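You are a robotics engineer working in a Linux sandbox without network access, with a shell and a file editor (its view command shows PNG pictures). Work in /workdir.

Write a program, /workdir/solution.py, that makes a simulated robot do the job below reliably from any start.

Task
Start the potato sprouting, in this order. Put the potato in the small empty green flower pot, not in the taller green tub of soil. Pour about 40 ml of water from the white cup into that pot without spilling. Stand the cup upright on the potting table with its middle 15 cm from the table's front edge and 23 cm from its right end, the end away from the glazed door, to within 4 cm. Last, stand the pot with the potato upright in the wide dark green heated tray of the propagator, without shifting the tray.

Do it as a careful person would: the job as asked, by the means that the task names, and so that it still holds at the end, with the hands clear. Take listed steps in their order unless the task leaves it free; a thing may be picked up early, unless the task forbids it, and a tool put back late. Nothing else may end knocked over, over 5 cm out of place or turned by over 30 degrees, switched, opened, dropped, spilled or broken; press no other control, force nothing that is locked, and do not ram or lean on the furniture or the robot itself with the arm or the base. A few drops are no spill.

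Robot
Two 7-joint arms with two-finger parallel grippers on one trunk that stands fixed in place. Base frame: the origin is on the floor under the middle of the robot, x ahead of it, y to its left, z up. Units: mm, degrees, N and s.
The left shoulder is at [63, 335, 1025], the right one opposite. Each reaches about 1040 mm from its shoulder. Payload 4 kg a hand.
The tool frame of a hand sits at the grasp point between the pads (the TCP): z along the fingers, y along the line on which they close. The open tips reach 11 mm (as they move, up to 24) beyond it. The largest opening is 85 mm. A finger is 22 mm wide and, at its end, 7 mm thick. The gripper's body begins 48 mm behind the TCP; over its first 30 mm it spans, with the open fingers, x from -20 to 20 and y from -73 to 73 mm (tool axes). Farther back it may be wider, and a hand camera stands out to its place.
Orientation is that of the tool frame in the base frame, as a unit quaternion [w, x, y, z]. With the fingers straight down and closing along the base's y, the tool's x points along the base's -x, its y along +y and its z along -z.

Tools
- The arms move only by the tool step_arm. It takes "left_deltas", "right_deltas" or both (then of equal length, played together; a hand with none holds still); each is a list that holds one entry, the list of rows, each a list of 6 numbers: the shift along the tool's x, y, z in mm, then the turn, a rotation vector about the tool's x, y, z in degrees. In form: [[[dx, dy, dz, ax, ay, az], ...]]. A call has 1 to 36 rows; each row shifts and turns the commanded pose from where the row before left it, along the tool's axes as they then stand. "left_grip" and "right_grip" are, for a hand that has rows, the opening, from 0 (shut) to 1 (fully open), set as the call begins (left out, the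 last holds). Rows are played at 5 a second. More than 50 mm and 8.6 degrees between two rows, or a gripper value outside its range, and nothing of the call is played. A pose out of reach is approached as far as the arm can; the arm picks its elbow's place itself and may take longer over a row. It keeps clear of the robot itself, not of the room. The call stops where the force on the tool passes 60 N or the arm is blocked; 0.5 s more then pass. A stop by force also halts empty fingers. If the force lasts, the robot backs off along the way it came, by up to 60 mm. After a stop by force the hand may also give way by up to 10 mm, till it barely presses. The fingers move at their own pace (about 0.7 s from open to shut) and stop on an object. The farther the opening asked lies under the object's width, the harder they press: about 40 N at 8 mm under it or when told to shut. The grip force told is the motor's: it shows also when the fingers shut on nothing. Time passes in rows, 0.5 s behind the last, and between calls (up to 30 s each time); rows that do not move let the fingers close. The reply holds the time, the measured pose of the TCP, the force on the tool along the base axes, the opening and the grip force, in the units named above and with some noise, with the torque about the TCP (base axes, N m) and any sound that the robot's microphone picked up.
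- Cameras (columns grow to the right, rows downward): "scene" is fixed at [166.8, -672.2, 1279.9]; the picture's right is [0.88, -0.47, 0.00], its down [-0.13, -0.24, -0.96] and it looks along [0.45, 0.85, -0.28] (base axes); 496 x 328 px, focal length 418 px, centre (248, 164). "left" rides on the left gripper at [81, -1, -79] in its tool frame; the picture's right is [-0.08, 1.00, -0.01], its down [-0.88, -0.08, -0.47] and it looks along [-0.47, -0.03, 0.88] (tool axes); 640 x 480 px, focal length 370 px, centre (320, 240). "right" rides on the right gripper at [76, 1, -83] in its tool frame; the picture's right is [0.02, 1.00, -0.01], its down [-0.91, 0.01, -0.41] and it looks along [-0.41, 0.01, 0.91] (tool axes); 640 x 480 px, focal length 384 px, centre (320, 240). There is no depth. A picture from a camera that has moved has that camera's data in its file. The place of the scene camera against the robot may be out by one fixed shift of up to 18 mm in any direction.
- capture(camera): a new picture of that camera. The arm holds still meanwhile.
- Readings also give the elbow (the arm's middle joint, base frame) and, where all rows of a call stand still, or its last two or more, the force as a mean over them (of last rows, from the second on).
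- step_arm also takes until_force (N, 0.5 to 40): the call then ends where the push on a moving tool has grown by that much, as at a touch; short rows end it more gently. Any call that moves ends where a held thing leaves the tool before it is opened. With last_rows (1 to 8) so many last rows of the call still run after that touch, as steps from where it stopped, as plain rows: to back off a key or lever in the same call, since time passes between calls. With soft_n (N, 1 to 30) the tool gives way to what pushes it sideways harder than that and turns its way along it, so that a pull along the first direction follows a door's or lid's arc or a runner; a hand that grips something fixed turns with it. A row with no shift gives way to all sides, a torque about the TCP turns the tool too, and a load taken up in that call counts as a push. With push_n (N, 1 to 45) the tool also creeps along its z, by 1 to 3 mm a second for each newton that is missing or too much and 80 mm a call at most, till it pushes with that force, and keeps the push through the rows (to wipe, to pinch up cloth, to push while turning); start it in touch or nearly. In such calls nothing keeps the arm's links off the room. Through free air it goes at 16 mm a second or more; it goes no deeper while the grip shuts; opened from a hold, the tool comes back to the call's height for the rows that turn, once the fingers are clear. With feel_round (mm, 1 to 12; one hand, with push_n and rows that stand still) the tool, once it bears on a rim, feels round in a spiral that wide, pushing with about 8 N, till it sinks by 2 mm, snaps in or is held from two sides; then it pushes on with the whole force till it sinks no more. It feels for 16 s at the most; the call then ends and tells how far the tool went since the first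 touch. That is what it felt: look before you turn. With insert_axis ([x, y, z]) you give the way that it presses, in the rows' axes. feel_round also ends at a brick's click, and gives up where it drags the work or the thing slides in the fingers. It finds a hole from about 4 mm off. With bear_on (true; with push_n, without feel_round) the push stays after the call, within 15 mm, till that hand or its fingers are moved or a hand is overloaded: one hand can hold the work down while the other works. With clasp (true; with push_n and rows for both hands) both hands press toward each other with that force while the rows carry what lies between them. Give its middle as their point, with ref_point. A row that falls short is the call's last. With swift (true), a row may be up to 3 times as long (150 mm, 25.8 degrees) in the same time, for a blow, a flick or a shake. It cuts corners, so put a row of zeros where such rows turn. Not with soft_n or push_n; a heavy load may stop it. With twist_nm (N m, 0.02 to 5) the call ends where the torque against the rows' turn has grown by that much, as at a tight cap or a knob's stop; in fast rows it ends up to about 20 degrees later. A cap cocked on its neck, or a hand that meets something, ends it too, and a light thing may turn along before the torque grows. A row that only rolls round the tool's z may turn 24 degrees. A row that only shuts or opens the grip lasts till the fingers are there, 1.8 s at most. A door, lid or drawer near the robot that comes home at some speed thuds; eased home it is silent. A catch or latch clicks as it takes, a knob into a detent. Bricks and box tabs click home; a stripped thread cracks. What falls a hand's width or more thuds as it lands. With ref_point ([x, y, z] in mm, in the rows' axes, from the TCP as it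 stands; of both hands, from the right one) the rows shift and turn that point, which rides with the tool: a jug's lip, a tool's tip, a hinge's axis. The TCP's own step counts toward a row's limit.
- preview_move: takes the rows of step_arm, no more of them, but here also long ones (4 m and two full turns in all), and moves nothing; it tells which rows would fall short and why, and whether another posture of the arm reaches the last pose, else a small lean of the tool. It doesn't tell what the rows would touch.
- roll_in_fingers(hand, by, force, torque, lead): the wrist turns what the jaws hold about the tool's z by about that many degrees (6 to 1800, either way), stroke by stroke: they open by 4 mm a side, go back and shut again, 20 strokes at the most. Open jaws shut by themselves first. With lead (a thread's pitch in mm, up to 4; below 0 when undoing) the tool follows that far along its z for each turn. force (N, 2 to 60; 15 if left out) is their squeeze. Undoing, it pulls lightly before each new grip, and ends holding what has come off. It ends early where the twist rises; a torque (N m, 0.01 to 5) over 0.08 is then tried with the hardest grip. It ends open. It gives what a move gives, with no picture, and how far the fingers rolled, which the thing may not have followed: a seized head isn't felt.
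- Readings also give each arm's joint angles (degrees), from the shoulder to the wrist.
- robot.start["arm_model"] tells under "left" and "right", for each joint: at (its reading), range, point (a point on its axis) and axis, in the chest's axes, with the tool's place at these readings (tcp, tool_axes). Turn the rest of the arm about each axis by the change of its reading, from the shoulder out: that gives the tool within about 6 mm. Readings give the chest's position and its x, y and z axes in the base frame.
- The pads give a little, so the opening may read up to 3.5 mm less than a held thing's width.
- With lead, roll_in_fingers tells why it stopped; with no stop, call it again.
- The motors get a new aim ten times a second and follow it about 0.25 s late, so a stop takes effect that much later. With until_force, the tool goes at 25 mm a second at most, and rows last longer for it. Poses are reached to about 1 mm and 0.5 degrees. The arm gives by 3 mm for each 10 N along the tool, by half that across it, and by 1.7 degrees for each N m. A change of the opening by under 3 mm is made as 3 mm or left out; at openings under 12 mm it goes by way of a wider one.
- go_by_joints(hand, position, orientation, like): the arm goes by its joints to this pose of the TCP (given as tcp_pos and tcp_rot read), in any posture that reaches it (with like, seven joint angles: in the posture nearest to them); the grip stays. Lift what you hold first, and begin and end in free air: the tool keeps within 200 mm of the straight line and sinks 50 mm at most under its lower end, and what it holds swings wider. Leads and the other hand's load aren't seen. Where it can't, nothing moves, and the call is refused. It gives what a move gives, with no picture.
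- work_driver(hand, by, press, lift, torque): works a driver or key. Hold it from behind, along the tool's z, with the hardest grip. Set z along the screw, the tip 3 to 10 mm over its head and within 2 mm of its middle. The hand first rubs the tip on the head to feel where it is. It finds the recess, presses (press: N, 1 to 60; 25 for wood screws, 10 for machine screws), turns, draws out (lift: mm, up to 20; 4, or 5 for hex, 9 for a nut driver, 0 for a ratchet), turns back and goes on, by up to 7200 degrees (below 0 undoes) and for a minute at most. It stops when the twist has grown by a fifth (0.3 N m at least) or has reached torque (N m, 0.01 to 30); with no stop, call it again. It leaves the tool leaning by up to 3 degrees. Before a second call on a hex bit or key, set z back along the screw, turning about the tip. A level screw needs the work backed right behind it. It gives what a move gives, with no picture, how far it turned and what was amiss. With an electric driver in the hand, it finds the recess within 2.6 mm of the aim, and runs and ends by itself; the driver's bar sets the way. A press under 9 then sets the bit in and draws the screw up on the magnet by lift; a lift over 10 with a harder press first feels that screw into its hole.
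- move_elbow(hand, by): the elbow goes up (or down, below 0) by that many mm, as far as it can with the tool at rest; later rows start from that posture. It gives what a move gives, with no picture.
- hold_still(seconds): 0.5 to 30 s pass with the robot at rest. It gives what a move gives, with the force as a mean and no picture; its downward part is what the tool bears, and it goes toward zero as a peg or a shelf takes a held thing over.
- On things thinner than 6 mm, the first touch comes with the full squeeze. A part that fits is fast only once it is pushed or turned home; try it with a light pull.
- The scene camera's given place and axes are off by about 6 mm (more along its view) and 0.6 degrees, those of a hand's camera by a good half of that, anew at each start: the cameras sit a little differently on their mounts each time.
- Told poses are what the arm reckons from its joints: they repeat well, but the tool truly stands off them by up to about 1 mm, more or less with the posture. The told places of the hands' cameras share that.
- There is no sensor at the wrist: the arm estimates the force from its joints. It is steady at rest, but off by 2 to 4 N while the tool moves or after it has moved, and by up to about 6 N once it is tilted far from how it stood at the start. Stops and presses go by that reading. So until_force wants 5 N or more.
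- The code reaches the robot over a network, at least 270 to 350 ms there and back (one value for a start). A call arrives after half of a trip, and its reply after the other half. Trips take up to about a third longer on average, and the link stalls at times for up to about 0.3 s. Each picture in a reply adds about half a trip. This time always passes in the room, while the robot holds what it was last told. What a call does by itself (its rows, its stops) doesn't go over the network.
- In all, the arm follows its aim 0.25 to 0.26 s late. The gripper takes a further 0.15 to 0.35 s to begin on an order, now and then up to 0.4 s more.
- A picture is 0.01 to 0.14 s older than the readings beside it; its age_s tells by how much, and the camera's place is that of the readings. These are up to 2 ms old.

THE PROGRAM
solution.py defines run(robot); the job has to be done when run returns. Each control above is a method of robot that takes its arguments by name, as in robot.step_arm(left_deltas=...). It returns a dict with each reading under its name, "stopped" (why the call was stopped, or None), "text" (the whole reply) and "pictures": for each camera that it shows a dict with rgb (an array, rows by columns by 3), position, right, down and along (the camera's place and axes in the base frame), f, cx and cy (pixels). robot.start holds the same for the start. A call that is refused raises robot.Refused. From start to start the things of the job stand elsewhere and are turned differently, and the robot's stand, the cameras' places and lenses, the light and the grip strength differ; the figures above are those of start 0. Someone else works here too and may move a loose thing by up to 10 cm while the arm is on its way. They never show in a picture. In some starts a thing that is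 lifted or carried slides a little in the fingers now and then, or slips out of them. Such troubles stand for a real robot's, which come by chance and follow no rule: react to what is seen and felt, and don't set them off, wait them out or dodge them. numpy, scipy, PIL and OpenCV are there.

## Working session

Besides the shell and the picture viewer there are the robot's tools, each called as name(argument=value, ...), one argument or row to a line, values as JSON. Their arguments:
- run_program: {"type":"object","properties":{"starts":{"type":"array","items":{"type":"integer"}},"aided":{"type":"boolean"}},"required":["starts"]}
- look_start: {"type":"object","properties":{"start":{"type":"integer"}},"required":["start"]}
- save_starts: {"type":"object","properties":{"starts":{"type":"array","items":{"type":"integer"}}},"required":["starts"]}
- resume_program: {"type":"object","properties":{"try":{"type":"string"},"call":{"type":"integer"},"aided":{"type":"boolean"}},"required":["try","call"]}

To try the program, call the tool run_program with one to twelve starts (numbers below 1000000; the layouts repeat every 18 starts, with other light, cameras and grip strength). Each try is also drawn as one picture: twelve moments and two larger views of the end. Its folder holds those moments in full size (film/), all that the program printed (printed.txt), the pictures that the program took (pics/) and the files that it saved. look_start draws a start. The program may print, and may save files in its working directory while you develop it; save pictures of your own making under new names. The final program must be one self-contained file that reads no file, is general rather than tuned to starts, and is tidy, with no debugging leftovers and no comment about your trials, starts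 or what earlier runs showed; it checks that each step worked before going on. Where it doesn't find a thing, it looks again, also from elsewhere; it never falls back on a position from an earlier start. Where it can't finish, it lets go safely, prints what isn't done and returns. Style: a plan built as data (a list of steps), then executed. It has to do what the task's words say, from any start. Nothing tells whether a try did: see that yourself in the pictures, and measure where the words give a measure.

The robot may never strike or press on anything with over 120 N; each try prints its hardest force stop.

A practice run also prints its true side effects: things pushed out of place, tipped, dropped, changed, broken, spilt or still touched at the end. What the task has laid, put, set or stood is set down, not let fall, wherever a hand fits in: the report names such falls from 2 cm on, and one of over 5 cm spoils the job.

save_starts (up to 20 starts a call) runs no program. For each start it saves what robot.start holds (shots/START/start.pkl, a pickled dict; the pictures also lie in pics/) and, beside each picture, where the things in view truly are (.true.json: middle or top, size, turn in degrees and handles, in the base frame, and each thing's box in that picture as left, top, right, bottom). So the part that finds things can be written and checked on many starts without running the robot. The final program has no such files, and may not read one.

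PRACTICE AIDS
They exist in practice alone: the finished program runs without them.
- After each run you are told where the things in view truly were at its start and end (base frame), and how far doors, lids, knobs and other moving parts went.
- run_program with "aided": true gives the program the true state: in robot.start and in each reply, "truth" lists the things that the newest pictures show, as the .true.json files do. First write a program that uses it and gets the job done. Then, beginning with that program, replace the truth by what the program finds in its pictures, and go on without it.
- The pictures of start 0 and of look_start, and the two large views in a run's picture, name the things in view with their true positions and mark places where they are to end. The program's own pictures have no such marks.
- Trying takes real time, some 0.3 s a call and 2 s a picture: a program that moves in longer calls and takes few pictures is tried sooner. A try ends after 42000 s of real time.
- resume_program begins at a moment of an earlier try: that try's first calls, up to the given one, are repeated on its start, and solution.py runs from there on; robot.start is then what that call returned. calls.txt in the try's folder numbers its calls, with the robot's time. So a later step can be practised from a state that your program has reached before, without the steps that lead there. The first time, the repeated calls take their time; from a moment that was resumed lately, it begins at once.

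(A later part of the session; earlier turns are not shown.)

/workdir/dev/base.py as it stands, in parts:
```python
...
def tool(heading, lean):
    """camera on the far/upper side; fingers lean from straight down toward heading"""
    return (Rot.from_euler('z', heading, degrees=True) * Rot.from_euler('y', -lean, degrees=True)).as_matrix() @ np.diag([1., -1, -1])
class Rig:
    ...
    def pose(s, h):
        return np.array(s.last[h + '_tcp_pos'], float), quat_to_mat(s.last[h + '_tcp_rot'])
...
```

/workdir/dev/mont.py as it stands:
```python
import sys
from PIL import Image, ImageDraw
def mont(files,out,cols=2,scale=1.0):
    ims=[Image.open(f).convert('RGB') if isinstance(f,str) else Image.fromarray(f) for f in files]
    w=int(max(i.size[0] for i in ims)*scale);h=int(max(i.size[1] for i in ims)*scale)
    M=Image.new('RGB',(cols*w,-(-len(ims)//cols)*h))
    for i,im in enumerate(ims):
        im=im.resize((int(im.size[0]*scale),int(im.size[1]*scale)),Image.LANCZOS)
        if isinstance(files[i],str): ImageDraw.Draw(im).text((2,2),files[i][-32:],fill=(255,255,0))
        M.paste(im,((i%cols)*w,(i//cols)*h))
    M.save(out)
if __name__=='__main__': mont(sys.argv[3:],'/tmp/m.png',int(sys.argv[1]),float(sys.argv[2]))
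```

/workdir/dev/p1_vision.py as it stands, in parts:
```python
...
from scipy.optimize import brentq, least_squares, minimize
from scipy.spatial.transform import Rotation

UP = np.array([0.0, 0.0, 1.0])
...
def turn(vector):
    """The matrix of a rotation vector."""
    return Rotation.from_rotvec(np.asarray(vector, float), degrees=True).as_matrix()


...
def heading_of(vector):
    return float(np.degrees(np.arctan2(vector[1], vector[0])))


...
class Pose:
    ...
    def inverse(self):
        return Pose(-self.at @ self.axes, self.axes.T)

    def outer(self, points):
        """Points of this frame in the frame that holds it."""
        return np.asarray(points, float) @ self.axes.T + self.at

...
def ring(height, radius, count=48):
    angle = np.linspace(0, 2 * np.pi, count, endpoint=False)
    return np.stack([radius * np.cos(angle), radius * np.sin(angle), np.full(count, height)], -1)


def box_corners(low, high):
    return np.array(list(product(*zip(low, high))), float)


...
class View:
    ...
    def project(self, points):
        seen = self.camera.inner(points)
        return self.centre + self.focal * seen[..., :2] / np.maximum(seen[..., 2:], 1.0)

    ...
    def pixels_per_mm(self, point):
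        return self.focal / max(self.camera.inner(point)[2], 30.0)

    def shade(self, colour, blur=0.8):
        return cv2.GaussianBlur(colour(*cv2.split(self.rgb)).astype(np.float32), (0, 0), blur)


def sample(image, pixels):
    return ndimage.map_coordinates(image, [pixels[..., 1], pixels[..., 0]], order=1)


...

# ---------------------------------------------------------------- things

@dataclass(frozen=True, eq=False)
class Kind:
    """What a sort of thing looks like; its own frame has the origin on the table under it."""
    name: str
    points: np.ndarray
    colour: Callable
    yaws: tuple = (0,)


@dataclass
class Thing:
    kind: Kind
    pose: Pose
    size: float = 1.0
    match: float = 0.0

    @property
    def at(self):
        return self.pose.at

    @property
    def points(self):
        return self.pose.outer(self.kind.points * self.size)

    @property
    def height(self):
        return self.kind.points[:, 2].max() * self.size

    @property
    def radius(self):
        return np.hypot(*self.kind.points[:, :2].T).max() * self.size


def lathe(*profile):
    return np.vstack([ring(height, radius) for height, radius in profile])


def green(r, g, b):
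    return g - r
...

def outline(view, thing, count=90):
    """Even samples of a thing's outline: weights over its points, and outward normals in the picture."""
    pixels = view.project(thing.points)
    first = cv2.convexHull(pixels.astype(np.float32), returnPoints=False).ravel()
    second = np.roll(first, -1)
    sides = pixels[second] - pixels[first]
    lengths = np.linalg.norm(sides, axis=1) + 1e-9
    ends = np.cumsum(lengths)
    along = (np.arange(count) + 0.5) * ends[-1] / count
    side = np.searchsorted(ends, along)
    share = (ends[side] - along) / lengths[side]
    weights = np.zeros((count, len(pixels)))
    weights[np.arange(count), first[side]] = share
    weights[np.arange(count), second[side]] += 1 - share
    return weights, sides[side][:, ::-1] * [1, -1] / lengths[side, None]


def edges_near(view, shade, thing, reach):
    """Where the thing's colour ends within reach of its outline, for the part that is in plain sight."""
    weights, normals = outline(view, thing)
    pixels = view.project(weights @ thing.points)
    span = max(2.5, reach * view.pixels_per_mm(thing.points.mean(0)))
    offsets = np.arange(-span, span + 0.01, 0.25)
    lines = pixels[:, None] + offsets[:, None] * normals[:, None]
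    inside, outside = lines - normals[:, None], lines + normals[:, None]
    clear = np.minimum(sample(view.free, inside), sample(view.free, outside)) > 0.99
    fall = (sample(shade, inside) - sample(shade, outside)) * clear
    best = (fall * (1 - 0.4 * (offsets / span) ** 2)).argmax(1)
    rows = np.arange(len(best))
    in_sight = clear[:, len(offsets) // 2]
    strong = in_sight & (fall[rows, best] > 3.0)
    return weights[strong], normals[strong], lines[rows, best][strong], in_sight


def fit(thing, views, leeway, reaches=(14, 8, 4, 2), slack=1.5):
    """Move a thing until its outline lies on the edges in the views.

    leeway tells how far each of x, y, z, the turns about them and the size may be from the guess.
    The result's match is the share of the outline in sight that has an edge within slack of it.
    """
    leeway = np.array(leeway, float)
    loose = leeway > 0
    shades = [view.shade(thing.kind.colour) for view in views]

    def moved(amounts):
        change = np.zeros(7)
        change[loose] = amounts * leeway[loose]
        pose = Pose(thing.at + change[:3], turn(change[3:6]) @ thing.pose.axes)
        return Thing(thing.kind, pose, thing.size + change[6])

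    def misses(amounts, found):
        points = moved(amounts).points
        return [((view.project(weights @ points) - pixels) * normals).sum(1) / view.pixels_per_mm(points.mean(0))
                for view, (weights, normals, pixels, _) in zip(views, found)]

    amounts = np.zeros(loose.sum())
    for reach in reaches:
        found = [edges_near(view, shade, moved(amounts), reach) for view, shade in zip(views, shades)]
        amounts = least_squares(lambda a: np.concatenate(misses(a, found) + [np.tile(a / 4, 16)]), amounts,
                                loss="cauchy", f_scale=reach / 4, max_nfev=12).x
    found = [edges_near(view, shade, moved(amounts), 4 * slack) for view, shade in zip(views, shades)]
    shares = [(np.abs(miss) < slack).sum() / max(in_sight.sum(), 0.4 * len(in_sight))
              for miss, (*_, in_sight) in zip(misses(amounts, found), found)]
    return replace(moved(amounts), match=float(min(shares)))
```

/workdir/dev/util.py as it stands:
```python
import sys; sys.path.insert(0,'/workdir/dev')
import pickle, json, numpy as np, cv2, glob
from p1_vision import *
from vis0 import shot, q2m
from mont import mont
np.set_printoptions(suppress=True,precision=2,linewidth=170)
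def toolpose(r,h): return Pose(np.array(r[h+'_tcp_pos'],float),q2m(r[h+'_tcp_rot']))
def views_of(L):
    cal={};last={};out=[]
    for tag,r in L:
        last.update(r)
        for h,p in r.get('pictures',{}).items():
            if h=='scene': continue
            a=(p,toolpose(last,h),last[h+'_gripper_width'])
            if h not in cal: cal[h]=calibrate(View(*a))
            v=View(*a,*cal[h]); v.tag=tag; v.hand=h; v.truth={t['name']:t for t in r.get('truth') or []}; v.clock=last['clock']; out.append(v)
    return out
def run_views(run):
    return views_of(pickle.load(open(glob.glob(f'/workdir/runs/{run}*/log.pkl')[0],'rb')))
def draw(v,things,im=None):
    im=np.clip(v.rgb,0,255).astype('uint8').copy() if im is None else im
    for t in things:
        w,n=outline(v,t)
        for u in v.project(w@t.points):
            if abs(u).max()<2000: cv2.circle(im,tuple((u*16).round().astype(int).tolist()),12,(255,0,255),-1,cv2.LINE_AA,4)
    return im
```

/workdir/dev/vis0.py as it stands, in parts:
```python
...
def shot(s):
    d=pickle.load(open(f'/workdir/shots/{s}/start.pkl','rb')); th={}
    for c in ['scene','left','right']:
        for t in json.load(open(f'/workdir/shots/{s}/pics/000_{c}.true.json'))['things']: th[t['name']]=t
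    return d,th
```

View /tmp/m.png

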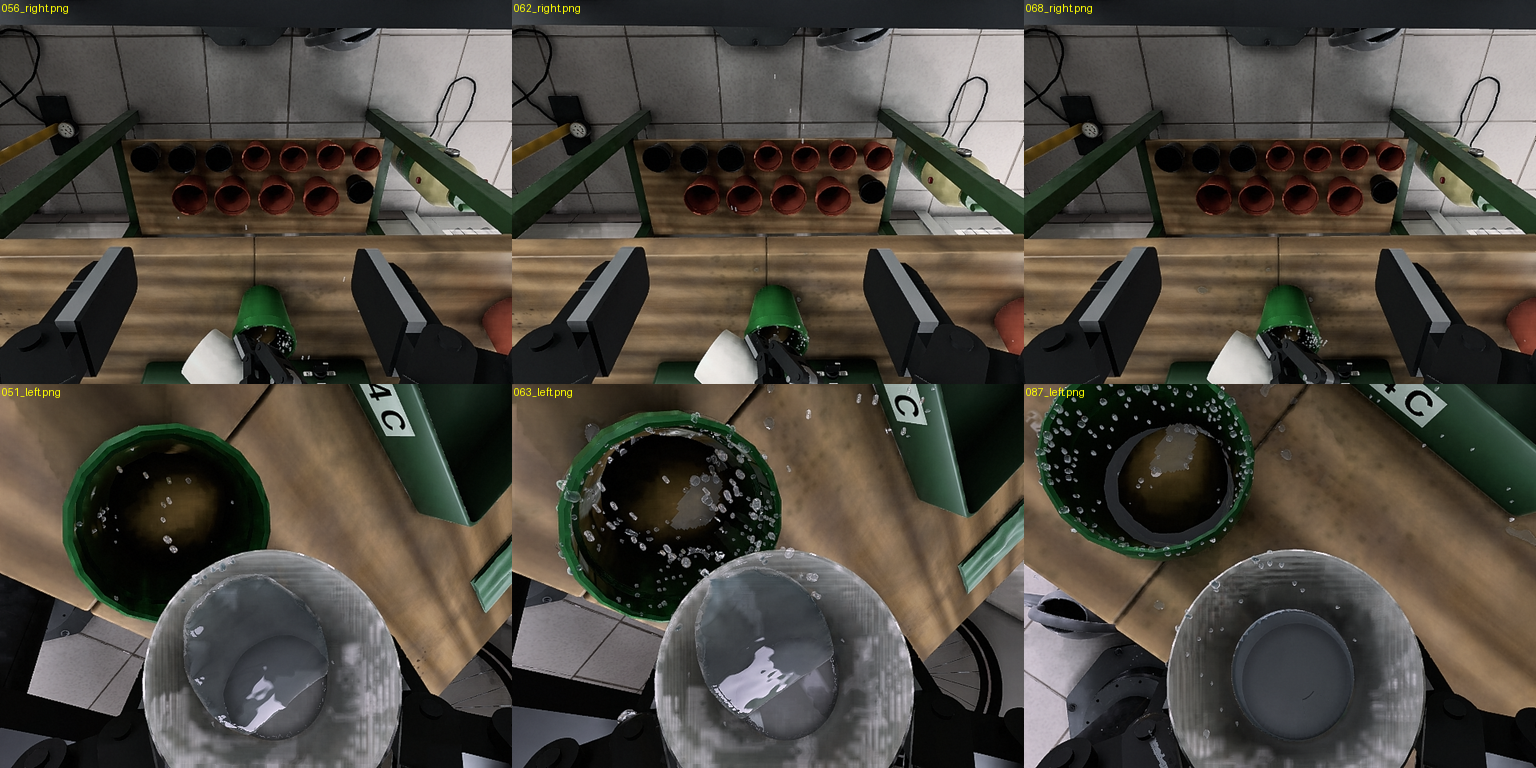

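```bash
cd /workdir; cat > /tmp/a.py <<'E'
import sys; sys.path.insert(0,'/workdir/dev')
from util import *
CUP=Kind('cup',lathe((0,24.5),(1,26.3),(3,27.5),(70,34)),white)
bore=lambda h:25.8+(h-3.4)*(33-25.8)/66.6
def held(t):
    h=np.linspace(3.4,70,400); r=bore(h); x=np.clip((bore(70)-(70-h)/np.tan(np.radians(t)))/r,-1,1)
    return (r*r*(np.arccos(x)-x*np.sqrt(1-x*x))).mean()*66.6/1000
print([(t,round(float(held(t)),1)) for t in range(30,86,4)])
vol=lambda h:np.pi/3*(h-3.4)*(bore(h)**2+bore(h)*25.8+25.8**2)/1000
V=run_views('006'); 
L=pickle.load(open('runs/006_start0/log.pkl','rb'))[:1]+pickle.load(open('runs/007_start0/log.pkl','rb')); V7=views_of(L)
out=[]
for v in V[8:14]+[w for w in V if w.tag=='snap 0']+V7[-2:]:
    t=v.truth['degreaser cup']
    if t['tilt']>5: g=v.tool@rel
    else: g=Pose(np.array(t['centre'])-35.3*UP)
    c=fit(Thing(CUP,g),[v],[10,10,10,0,0,0,0])
    rel=v.tool.inverse()@c.pose
    hs=np.arange(-10,70,0.25); P=np.array([ring(h,bore(h),120) for h in hs]); px=v.project(c.pose.outer(P))
    im=np.stack([sample(p,px) for p in cv2.split(v.rgb)],-1)
    out.append(np.clip(im[::-1]*1.5,0,255).astype('uint8'))
    lg=np.log(im.mean(2)+5); d=np.median(np.abs(lg[2:]-lg[:-2]),1); from scipy.signal import find_peaks
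    pk=find_peaks(d,height=0.015,distance=4)[0]
    print(v.clock,c.at-g.at,round(c.match,2),[(float(hs[i+1]),round(float(d[i]),3),round(float(vol(hs[i+1])))) for i in pk])
mont(out,'/tmp/m.png',12,1)
E
python3 /tmp/a.py
```

```text
[(30, 122.1), (34, 113.1), (38, 103.6), (42, 93.3), (46, 82.1), (50, 69.7), (54, 57.2), (58, 45.5), (62, 35.0), (66, 25.6), (70, 17.4), (74, 10.4), (78, 4.7), (82, 0.8)]
33.7 [2.49 4.05 1.96] 0.89 [(-9.5, 0.018, -26), (-8.25, 0.018, -23), (-7.0, 0.02, -21), (-5.5, 0.019, -18), (-2.75, 0.016, -13), (6.25, 0.018, 6), (7.5, 0.019, 9), (25.5, 0.016, 51)]
36.9 [-0.12  1.59  0.47] 1.0 [(7.75, 0.017, 9), (8.75, 0.028, 11), (24.25, 0.016, 48), (25.75, 0.032, 51), (34.0, 0.017, 73)]
40.2 [ 0.34  1.73 -0.63] 0.89 [(8.0, 0.053, 10), (23.75, 0.03, 46), (25.75, 0.072, 51), (27.0, 0.078, 54), (28.75, 0.026, 59), (29.75, 0.023, 61), (30.75, 0.02, 64), (32.0, 0.024, 67), (33.25, 0.022, 71), (35.25, 0.022, 76), (37.5, 0.019, 82), (39.25, 0.015, 87), (40.5, 0.018, 90), (41.5, 0.016, 93), (44.0, 0.015, 100), (49.75, 0.018, 117), (51.0, 0.016, 121), (52.0, 0.019, 124), (53.5, 0.019, 128)]
43.2 [ 1.55  0.97 -2.29] 1.0 [(7.25, 0.039, 8), (22.5, 0.018, 43), (23.75, 0.018, 46), (25.0, 0.044, 49), (26.5, 0.07, 53), (28.5, 0.035, 58), (30.0, 0.029, 62), (31.25, 0.022, 65), (32.75, 0.021, 69), (34.0, 0.019, 73), (35.5, 0.018, 77), (37.0, 0.021, 81), (38.25, 0.021, 84), (39.75, 0.021, 88), (41.5, 0.017, 93), (42.75, 0.016, 97), (48.75, 0.016, 114), (50.75, 0.018, 120), (52.25, 0.018, 124), (54.25, 0.019, 131), (55.5, 0.016, 134), (57.75, 0.017, 142)]
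45.5 [ 1.45  0.91 -2.61] 1.0 [(7.25, 0.039, 8), (21.75, 0.018, 41), (22.75, 0.018, 44), (23.75, 0.017, 46), (25.0, 0.043, 49), (26.75, 0.08, 54), (28.5, 0.037, 58), (30.75, 0.026, 64), (32.25, 0.023, 68), (33.25, 0.021, 71), (35.75, 0.02, 77), (37.75, 0.022, 83), (39.5, 0.02, 87), (40.5, 0.022, 90), (42.25, 0.017, 95), (43.25, 0.017, 98), (50.0, 0.015, 118), (52.25, 0.019, 124), (54.5, 0.019, 131), (55.75, 0.02, 135), (56.75, 0.015, 138), (57.75, 0.016, 142), (58.75, 0.018, 145)]
51.2 [ 0.39  1.81 -1.93] 1.0 [(6.75, 0.035, 7), (22.5, 0.019, 43), (24.75, 0.039, 49), (26.25, 0.115, 53), (29.25, 0.024, 60), (30.75, 0.019, 64), (32.5, 0.017, 69), (34.25, 0.016, 73), (36.0, 0.018, 78), (37.25, 0.018, 81), (39.0, 0.018, 86), (40.0, 0.018, 89), (41.25, 0.018, 92), (42.25, 0.016, 95), (44.0, 0.018, 100), (46.0, 0.019, 106), (47.25, 0.018, 110), (49.5, 0.019, 116), (50.75, 0.024, 120), (51.75, 0.022, 123), (52.75, 0.025, 126), (54.0, 0.024, 130), (55.75, 0.027, 135), (56.75, 0.027, 138), (58.25, 0.024, 143), (59.75, 0.027, 148), (60.75, 0.026, 151), (61.75, 0.028, 154), (63.75, 0.024, 161), (65.25, 0.022, 166), (66.5, 0.019, 170), (67.5, 0.024, 173), (69.0, 0.018, 178)]
98.2 [ 0.3   1.62 -1.93] 0.94 [(4.0, 0.031, 1), (5.75, 0.046, 5), (8.0, 0.073, 10), (10.0, 0.057, 14), (11.5, 0.027, 18), (12.5, 0.027, 20), (14.25, 0.016, 24), (34.25, 0.018, 73), (35.25, 0.018, 76), (37.25, 0.017, 81), (38.25, 0.018, 84), (39.25, 0.021, 87), (41.25, 0.016, 92), (42.5, 0.017, 96), (43.75, 0.018, 99), (45.5, 0.016, 104), (46.5, 0.017, 107), (47.5, 0.018, 110), (49.5, 0.023, 116), (50.5, 0.025, 119), (51.75, 0.021, 123), (52.75, 0.024, 126), (53.75, 0.025, 129), (55.75, 0.029, 135), (57.0, 0.031, 139), (58.5, 0.025, 144), (60.5, 0.027, 150), (61.75, 0.025, 154), (63.25, 0.024, 159), (64.5, 0.024, 163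), (65.75, 0.021, 167), (67.25, 0.021, 172), (69.0, 0.02, 178)]
116.8 [ 0.37  1.21 -1.1 ] 1.0 [(-2.25, 0.03, -12), (-1.0, 0.035, -9), (0.25, 0.038, -7), (2.0, 0.071, -3), (3.5, 0.156, 0), (5.25, 0.149, 4), (7.0, 0.027, 8), (9.0, 0.016, 12), (31.75, 0.015, 67), (34.75, 0.019, 75), (36.25, 0.02, 79), (37.25, 0.019, 81), (39.75, 0.018, 88), (42.0, 0.021, 94), (43.5, 0.019, 99), (45.25, 0.018, 104), (47.25, 0.018, 110), (49.25, 0.022, 115), (50.5, 0.029, 119), (52.5, 0.026, 125), (53.75, 0.023, 129), (54.75, 0.023, 132), (56.25, 0.029, 137), (57.25, 0.031, 140), (58.75, 0.024, 145), (60.25, 0.026, 149), (61.75, 0.025, 154), (63.25, 0.024, 159), (64.25, 0.022, 162), (65.5, 0.022, 167), (67.5, 0.023, 173)]
135.8 [ 0.44  1.79 -1.14] 1.0 [(-9.25, 0.042, -25), (-8.25, 0.039, -23), (-6.5, 0.043, -20), (-5.5, 0.049, -18), (-4.0, 0.047, -15), (-2.25, 0.048, -12), (1.0, 0.052, -5), (4.75, 0.199, 3), (6.5, 0.037, 7), (8.25, 0.021, 10), (34.25, 0.02, 73), (36.5, 0.02, 79), (38.0, 0.018, 83), (39.5, 0.018, 87), (41.25, 0.019, 92), (42.75, 0.016, 97), (43.75, 0.017, 99), (45.0, 0.018, 103), (46.0, 0.017, 106), (47.5, 0.02, 110), (48.75, 0.019, 114), (49.75, 0.024, 117), (51.0, 0.024, 121), (52.0, 0.027, 124), (53.75, 0.027, 129), (55.75, 0.028, 135), (57.25, 0.034, 140), (58.25, 0.028, 143), (59.75, 0.027, 148), (61.5, 0.023, 153), (63.75, 0.024, 161), (65.25, 0.022, 166), (67.25, 0.023, 172), (69.0, 0.016, 178)]
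155.6 [ 0.8   1.29 -1.3 ] 1.0 [(-8.25, 0.025, -23), (-4.25, 0.04, -15), (-3.25, 0.039, -14), (-1.75, 0.039, -11), (-0.25, 0.043, -8), (1.25, 0.042, -4), (3.5, 0.114, 0), (5.0, 0.266, 3), (7.5, 0.02, 9), (11.5, 0.017, 18), (12.75, 0.015, 20), (31.5, 0.015, 66), (33.0, 0.016, 70), (34.0, 0.016, 73), (35.0, 0.019, 75), (36.75, 0.018, 80), (38.25, 0.018, 84), (39.5, 0.02, 87), (41.5, 0.022, 93), (43.75, 0.02, 99), (45.75, 0.017, 105), (47.5, 0.02, 110), (50.75, 0.025, 120), (51.75, 0.029, 123), (54.0, 0.031, 130), (55.25, 0.026, 134), (56.75, 0.029, 138), (57.75, 0.025, 142), (59.5, 0.029, 147), (60.5, 0.027, 150), (61.75, 0.025, 154), (64.0, 0.025, 162), (65.5, 0.024, 167), (67.5, 0.022, 173)]
105.3 [0.18 0.12 0.42] 1.0 [(3.5, 0.026, 0), (4.75, 0.033, 3), (5.75, 0.037, 5), (12.5, 0.017, 20), (19.25, 0.016, 35), (31.75, 0.017, 67), (34.75, 0.017, 75), (36.0, 0.015, 78), (40.25, 0.018, 90), (42.25, 0.017, 95), (43.25, 0.017, 98), (47.25, 0.018, 110), (48.25, 0.02, 113), (49.75, 0.026, 117), (51.5, 0.032, 122), (53.0, 0.026, 127), (54.25, 0.032, 131), (55.5, 0.034, 134), (57.5, 0.034, 141), (59.5, 0.034, 147), (62.5, 0.036, 157), (64.25, 0.025, 162), (65.25, 0.021, 166), (66.5, 0.027, 170), (67.5, 0.028, 173), (68.75, 0.025, 177)]
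105.3 [ 0.03 -0.02  0.06] 1.0 [(3.0, 0.023, -1), (5.5, 0.036, 4), (13.25, 0.015, 21), (34.5, 0.016, 74), (36.5, 0.015, 79), (39.75, 0.016, 88), (43.75, 0.017, 99), (47.5, 0.016, 110), (48.75, 0.018, 114), (50.75, 0.03, 120), (52.25, 0.032, 124), (54.0, 0.032, 130), (55.75, 0.035, 135), (57.75, 0.03, 142), (59.0, 0.03, 145), (60.25, 0.032, 149), (61.5, 0.031, 153), (62.5, 0.037, 157), (64.25, 0.025, 162), (66.0, 0.026, 168), (67.75, 0.029, 174), (69.0, 0.02, 178)]
```

View /tmp/m.png

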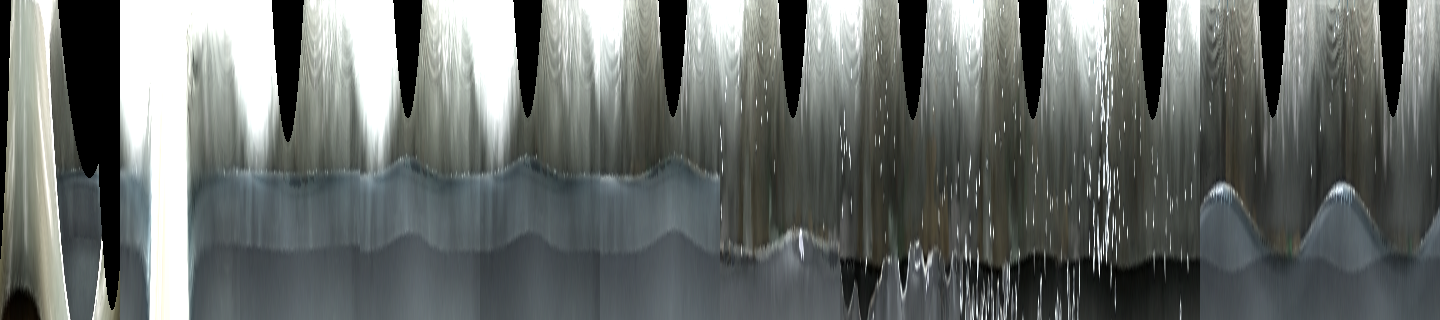

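```bash
cd /workdir; python3 - <<'E'
s=open('dev/p1_vision.py').read()
a=s.index('# ---------------------------------------------------------------- things')
b=s.index('def outline(view')
things='''# ---------------------------------------------------------------- things

class Kind:
    """The shape and colour of a sort of thing; its frame has the origin on the table under it.

    colour is a function of red, green and blue that is higher on the thing than round it. hue gives
    the ranges of log(red / green) and log(green / blue) on it, and waist the height where it is widest.
    """

    def __init__(self, name, points, colour=None, hue=None, waist=0.0, yaws=(0,), slack=1.5):
        self.name, self.points, self.colour, self.hue = name, points, colour, hue
        self.waist, self.yaws, self.slack = waist, yaws, slack
        self.faces = np.unique(ConvexHull(points).equations.round(4), axis=0)


@dataclass
class Thing:
    kind: Kind
    pose: Pose
    size: float = 1.0
    match: float = 0.0

    @property
    def at(self):
        return self.pose.at

    @property
    def points(self):
        return self.pose.outer(self.kind.points * self.size)

    @property
    def height(self):
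        return self.kind.points[:, 2].max() * self.size

    @property
    def radius(self):
        return np.hypot(*self.kind.points[:, :2].T).max() * self.size

    def on_axis(self, share):
        """The point at this share of its height."""
        return self.pose.outer(share * self.height * UP)

    def gap(self, points):
        """How far the nearest of these points is outside the thing, at least."""
        inner, faces = self.pose.inner(points) / self.size, self.kind.faces
        return float((inner @ faces[:, :3].T + faces[:, 3]).max(1).min() * self.size)


def lathe(*profile, count=48):
    return np.vstack([ring(height, radius, count) for height, radius in profile])


def green(r, g, b):
    return g - r


def white(r, g, b):
    return np.minimum(r, b) - 0.5 * np.maximum(r, g)


def yellow(r, g, b):
    return np.minimum(r, g) - 0.85 * b


def red(r, g, b):
    return r - 1.3 * g


def brown(r, g, b):
    return 400 * np.clip(np.log((r + 10) / (b + 10)), 0.08, 0.24)


BALL = lathe(*[(1 - np.cos(a), np.sin(a)) for a in np.linspace(0.1, np.pi - 0.1, 11)], count=24)
ASKEW = range(-15, 16, 3)

POTATO = Kind("potato", BALL * [32.5, 26, 24], yellow, ((-0.05, 0.4), (0.2, 1.3)), 24, range(0, 180, 30), 2.5)
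POT = Kind("pot", lathe((0, 27.2), (58, 37.8), (72, 39.7)), green, ((-3, -0.4), (0.3, 2)), 72)
CUP = Kind("cup", lathe((0, 25), (1, 26.8), (3, 27.8), (70.3, 33.9)), white, ((-0.15, 0.12), (-0.2, 0.15)), 70)
CLAY_POT = Kind("clay pot", lathe((0, 41), (87, 57), (108, 60)), red, ((0.4, 2), (0, 1.5)), 108, slack=2.5)
TUB = Kind("tub", lathe((0, 44), (120, 52)), green, ((-3, -0.3), (0.2, 2)), 120, slack=2.5)
TRAY = Kind("tray", np.vstack([ring(0, 8, 16) + corner for corner in box_corners((-98, -172, 0), (98, 172, 49))]),
            green, ((-1.2, -0.2), (0.05, 0.8)), 25, ASKEW, 2.5)
TABLE = Kind("table", box_corners((0, 0, -1), (1500, 1500, 0)), brown, ((-0.05, 0.4), (0.1, 0.8)), 0, ASKEW, 3.0)

# Parts of the propagator to keep clear of, in the frame of its tray.
FITTINGS = (Kind("grow light", box_corners((-50, -185, 320), (135, 185, 360))),
            Kind("dial", box_corners((-132, 83, 0), (-100, 117, 42))))


'''
s=s[:a]+things+s[b:]
s=s.replace("from scipy.spatial.transform","from scipy.spatial import ConvexHull\nfrom scipy.spatial.transform")
s=s.replace("reaches=(14, 8, 4, 2), slack=1.5):","reaches=(14, 8, 4, 2)):").replace("    leeway = np.array(leeway, float)\n","    leeway, slack = np.array(leeway, float), thing.kind.slack\n").replace("that has an edge within slack of it.","that lies on an edge.")
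s=s.replace("    for reach in reaches:\n","    for reach in np.maximum(reaches, 1.5 * slack):\n")
s+='''

def guesses(view, kind, table, near, within, count=3):
    """The places on the table near a point where the view looks most like this kind of thing."""
    pitch, band = 2.0, 3.0 + np.ptp(kind.points[:, 0]) / 30
    waist = kind.points[np.abs(kind.points[:, 2] - kind.waist) < 26, :2]
    weights, normals = round_hull(waist, 40)
    margin = int((np.linalg.norm(waist, axis=1).max() + band) / pitch) + 2
    steps = np.arange(-within // pitch - margin, within // pitch + margin + 1) * pitch
    grid = np.stack(np.meshgrid(near[0] + steps, near[1] + steps, table + kind.waist, indexing="ij"), -1)[:, :, 0]
    pixels = view.project(grid)
    plan = np.where(sample(view.free, pixels) > 0.99, sample(view.shade(kind.colour, 1.5), pixels), np.nan)

    def at(offset):
        i, j = margin + np.round(offset / pitch).astype(int)
        return plan[i:i + len(steps) - 2 * margin, j:j + len(steps) - 2 * margin]

    scores = []
    for yaw in kind.yaws:
        spin = turn(yaw * UP)[:2, :2]
        falls = np.array([np.clip(at(spin @ (p - band * n)) - at(spin @ (p + band * n)), -25, 25)
                          for p, n in zip(weights @ waist, normals)])
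        scores.append(np.nansum(falls, 0) / np.maximum(np.isfinite(falls).sum(0), 0.7 * len(falls)))
    best, which = ndimage.gaussian_filter(np.max(scores, 0), 1.0), np.argmax(scores, 0)
    for _ in range(count):
        i, j = np.unravel_index(best.argmax(), best.shape)
        if best[i, j] < 4:
            return
        place = np.r_[grid[i + margin, j + margin, :2], table]
        yield Pose(place, turn(kind.yaws[which[i, j]] * UP))
        best[max(i - 12, 0):i + 13, max(j - 12, 0):j + 13] = 0


def stands_out(view, thing):
    """By how much a thing differs from its surroundings; zero if it is out of sight or its hue is wrong."""
    weights, normals = outline(view, thing)
    pixels = view.project(weights @ thing.points)
    step = normals * max(2.0, 1.5 * thing.kind.slack * view.pixels_per_mm(thing.points.mean(0)))
    clear = np.minimum(sample(view.free, pixels - step), sample(view.free, pixels + step)) > 0.99
    if clear.mean() < 0.3:
        return 0.0
    inside, outside = (np.array([sample(plane, (pixels + side * step)[clear]) for plane in cv2.split(view.rgb)])
                       for side in (-1, 1))
    hues = np.median(-np.diff(np.log(inside + 2), axis=0), axis=1)
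    if not all(low < hue < high for hue, (low, high) in zip(hues, thing.kind.hue)):
        return 0.0
    return float(np.quantile(thing.kind.colour(*inside) - thing.kind.colour(*outside), 0.25))


def spot(view, kind, table, near, within, size=1.0):
    """The thing of this kind that stands on the table near a point, or None."""
    leeway = [30, 30, 0, 0, 0, 60 * (len(kind.yaws) > 1), 0.03]
    for pose in guesses(view, kind, table, near, within):
        thing = fit(Thing(kind, pose, size), [view], leeway)
        if thing.match > 0.6 and abs(thing.size - 1) < 0.15 and stands_out(view, thing) > 5:
            return thing
    return None


# ---------------------------------------------------------------- water

CUP_FLOOR, CUP_RIM = 3.2, 70.3


def bore(height):
    """The inner radius of a cup of size 1."""
    return 25.8 + 7.2 * (height - CUP_FLOOR) / (CUP_RIM - CUP_FLOOR)


def water_below(level, tilt=0.0):
    """The ml in a cup of size 1 whose axis meets the water's surface at this height."""
    height = np.linspace(CUP_FLOOR, CUP_RIM, 800)
    dry = np.clip((height - level) / (bore(height) * np.tan(np.radians(tilt)) + 1e-6), -1, 1)
    area = bore(height) ** 2 * (np.arccos(dry) - dry * np.sqrt(1 - dry ** 2))
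    return area.mean() * (CUP_RIM - CUP_FLOOR) / 1000


def tilt_that_leaves(ml, cup):
    def excess(tilt):
        return water_below(CUP_RIM - bore(CUP_RIM) * np.tan(np.radians(tilt)), tilt) * cup.size ** 3 - ml

    return brentq(excess, 0, 85) if ml > 1 else 86.0


def water_in(view, cup):
    """The ml in an upright cup, from the line on its inner wall under which it looks darker and bluer."""
    levels = np.arange(0, CUP_RIM - 3, 0.25)
    wall = np.array([ring(level, bore(level), 90) for level in levels])
    eye = cup.pose.inner(view.camera.at) / cup.size
    at_rim = wall + (eye - wall) * (CUP_RIM - wall[..., 2:]) / (eye[2] - wall[..., 2:])
    pixels = view.project(cup.pose.outer(wall * cup.size))
    clear = (np.hypot(at_rim[..., 0], at_rim[..., 1]) < bore(CUP_RIM) - 1.5) & (sample(view.free, pixels) > 0.99)
    wet = sample(view.shade(lambda r, g, b: np.log(b + 5) - 1.25 * np.log(r + 5), 0.6), pixels)
    fall = -ndimage.gaussian_filter1d(wet, 3, axis=0, order=1)
    clear = ndimage.minimum_filter1d(clear, 13, axis=0)
    line = (np.clip(fall, -0.03, 0.03) * clear).sum(1) / np.maximum(clear.sum(1), 30)
    return water_below(levels[line.argmax()]) * cup.size ** 3, line
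'''
s=s.replace('''def outline(view, thing, count=90):
    """Even samples of a thing's outline: weights over its points, and outward normals in the picture."""
    pixels = view.project(thing.points)
''','''def round_hull(pixels, count):
    """Even samples round the hull of flat points: weights over the points, and outward normals."""
''').replace('''def edges_near(''','''def outline(view, thing):
    return round_hull(view.project(thing.points), 90)


def edges_near(''')
open('dev/p1_vision.py','w').write(s)
E
cat > /tmp/a.py <<'E'
import sys,time; sys.path.insert(0,'/workdir/dev')
from util import *
N={'potato':POTATO,'nursery pot':POT,'degreaser cup':CUP,'clay pot':CLAY_POT,'propagator tray':TRAY}
R={n:[] for n in N}; t0=time.time()
for s in range(36):
    d,th=shot(s); V=views_of([('',d)]); z0=th['potting table top']['top'][2]; w=[]
    for v in V:
        for n,k in N.items():
            c=np.array(th[n].get('centre',th[n].get('top')))
            t=spot(v,k,z0,v.tool.at+[250,0,0],450)
            tt=Thing(k,Pose(np.r_[c[:2],z0],turn((th[n]['yaw']+90*(k is TRAY))*UP)))
            vis=(sample(v.free,v.project(outline(v,tt)[0]@tt.points))>.99).mean()
            if t is None:
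                if vis>0.6: print('miss',s,v.hand,n,round(vis,2))
                continue
            e=(t.at-c)[:2]; ey=(heading_of(t.pose.axes[:,0])-heading_of(tt.pose.axes[:,0])+90)%180-90
            if np.hypot(*e)>8: print('far',s,v.hand,n,e,round(t.match,2),round(vis,2),round(stands_out(v,t))); continue
            R[n].append([*e,ey*(len(k.yaws)>1),t.size,t.match,stands_out(v,t)])
            if k is CUP:
                ml,line=water_in(v,t); w.append((v.hand[0],round(ml),round(1000*line.max())))
    print(s,w,end='; ')
print(time.time()-t0)
for n,r in R.items():
    r=np.array(r); print(n,len(r),'mean',r.mean(0),'sd',r.std(0),'min',r.min(0)[3:])
E
python3 /tmp/a.py
```

```text
miss 0 left degreaser cup 1.0
0 [('r', 64, 7)]; miss 1 left degreaser cup 0.71
1 [('r', 67, 8)]; miss 2 left degreaser cup 1.0
2 [('r', 68, 7)]; miss 3 left degreaser cup 0.74
3 [('r', 79, 11)]; miss 4 left degreaser cup 0.92
4 [('r', 69, 8)]; far 5 right potato [ -59.56 -117.92] 0.82 0.0 10
miss 5 left degreaser cup 0.66
far 5 left clay pot [ -9.29 -11.63] 0.69 0.64 7
5 [('r', 67, 6)]; miss 6 left degreaser cup 1.0
6 [('r', 69, 6)]; 7 [('r', 59, 5), ('l', 66, 7)]; 8 [('r', 68, 5)]; far 9 right potato [ -97.76 -159.4 ] 0.69 0.0 8
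miss 9 left degreaser cup 1.0
9 [('r', 70, 6)]; miss 10 left degreaser cup 0.86
10 [('r', 70, 9)]; miss 11 left degreaser cup 1.0
11 [('r', 70, 8)]; far 12 right potato [ 9.33 14.65] 0.63 1.0 13
miss 12 left degreaser cup 0.82
12 [('r', 73, 6)]; miss 13 left degreaser cup 0.94
13 [('r', 77, 10)]; miss 14 left degreaser cup 0.93
14 [('r', 81, 8)]; 15 [('r', 66, 8)]; 16 [('r', 75, 8), ('l', 74, 12)]; miss 17 left degreaser cup 0.81
17 [('r', 67, 6)]; far 18 right potato [ 8.28 -0.68] 0.86 0.34 26
miss 18 left degreaser cup 1.0
18 [('r', 72, 8)]; miss 19 left degreaser cup 1.0
19 [('r', 70, 6)]; miss 20 right degreaser cup 1.0
miss 20 left degreaser cup 1.0
20 []; far 21 right potato [-202.93 -128.6 ] 0.86 0.0 20
21 [('r', 69, 11)]; 22 [('r', 68, 7), ('l', 71, 3)]; miss 23 left degreaser cup 1.0
23 [('r', 69, 11)]; miss 24 right degreaser cup 1.0
miss 24 left degreaser cup 1.0
24 []; miss 25 right potato 1.0
miss 25 left degreaser cup 1.0
far 25 left clay pot [-8.03 -6.19] 1.0 0.74 56
25 [('r', 71, 7)]; miss 26 left degreaser cup 1.0
miss 26 left propagator tray 0.84
26 [('r', 69, 6)]; miss 27 left degreaser cup 0.68
27 [('r', 74, 7)]; 28 [('r', 69, 8)]; far 29 right propagator tray [-5.7   6.02] 0.86 0.37 11
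miss 29 left degreaser cup 1.0
29 [('r', 67, 7)]; miss 30 right potato 1.0
miss 30 left degreaser cup 0.84
30 [('r', 64, 5)]; far 31 right potato [-148.41 -154.57] 0.77 0.0 9
miss 31 right degreaser cup 1.0
31 []; miss 32 left degreaser cup 0.66
32 [('r', 79, 8)]; miss 33 left degreaser cup 0.81
33 [('r', 76, 9)]; 34 [('r', 77, 9), ('l', 79, 11)]; 35 [('r', 58, 6), ('l', 69, 4)]; 59.076178312301636
potato 50 mean [ 0.05  0.07  2.6   1.    0.97 28.78] sd [1.92 2.13 9.64 0.02 0.06 6.34] min [ 0.95  0.76 13.3 ]
nursery pot 70 mean [-0.1  -0.05  0.    1.    0.99 51.54] sd [1.78 1.58 0.   0.   0.01 8.83] min [ 1.    0.96 30.43]
degreaser cup 38 mean [-1.23 -0.15  0.    1.02  1.   73.22] sd [ 1.33  1.56  0.    0.    0.01 14.  ] min [ 1.01  0.97 32.13]
clay pot 19 mean [-0.73 -0.6   0.    1.    0.99 49.11] sd [2.25 2.38 0.   0.   0.02 8.42] min [ 0.99  0.89 36.74]
propagator tray 42 mean [-0.68 -0.13  0.    1.    0.86 14.52] sd [2.18 2.05 0.38 0.   0.09 3.64] min [0.99 0.69 8.24]
```

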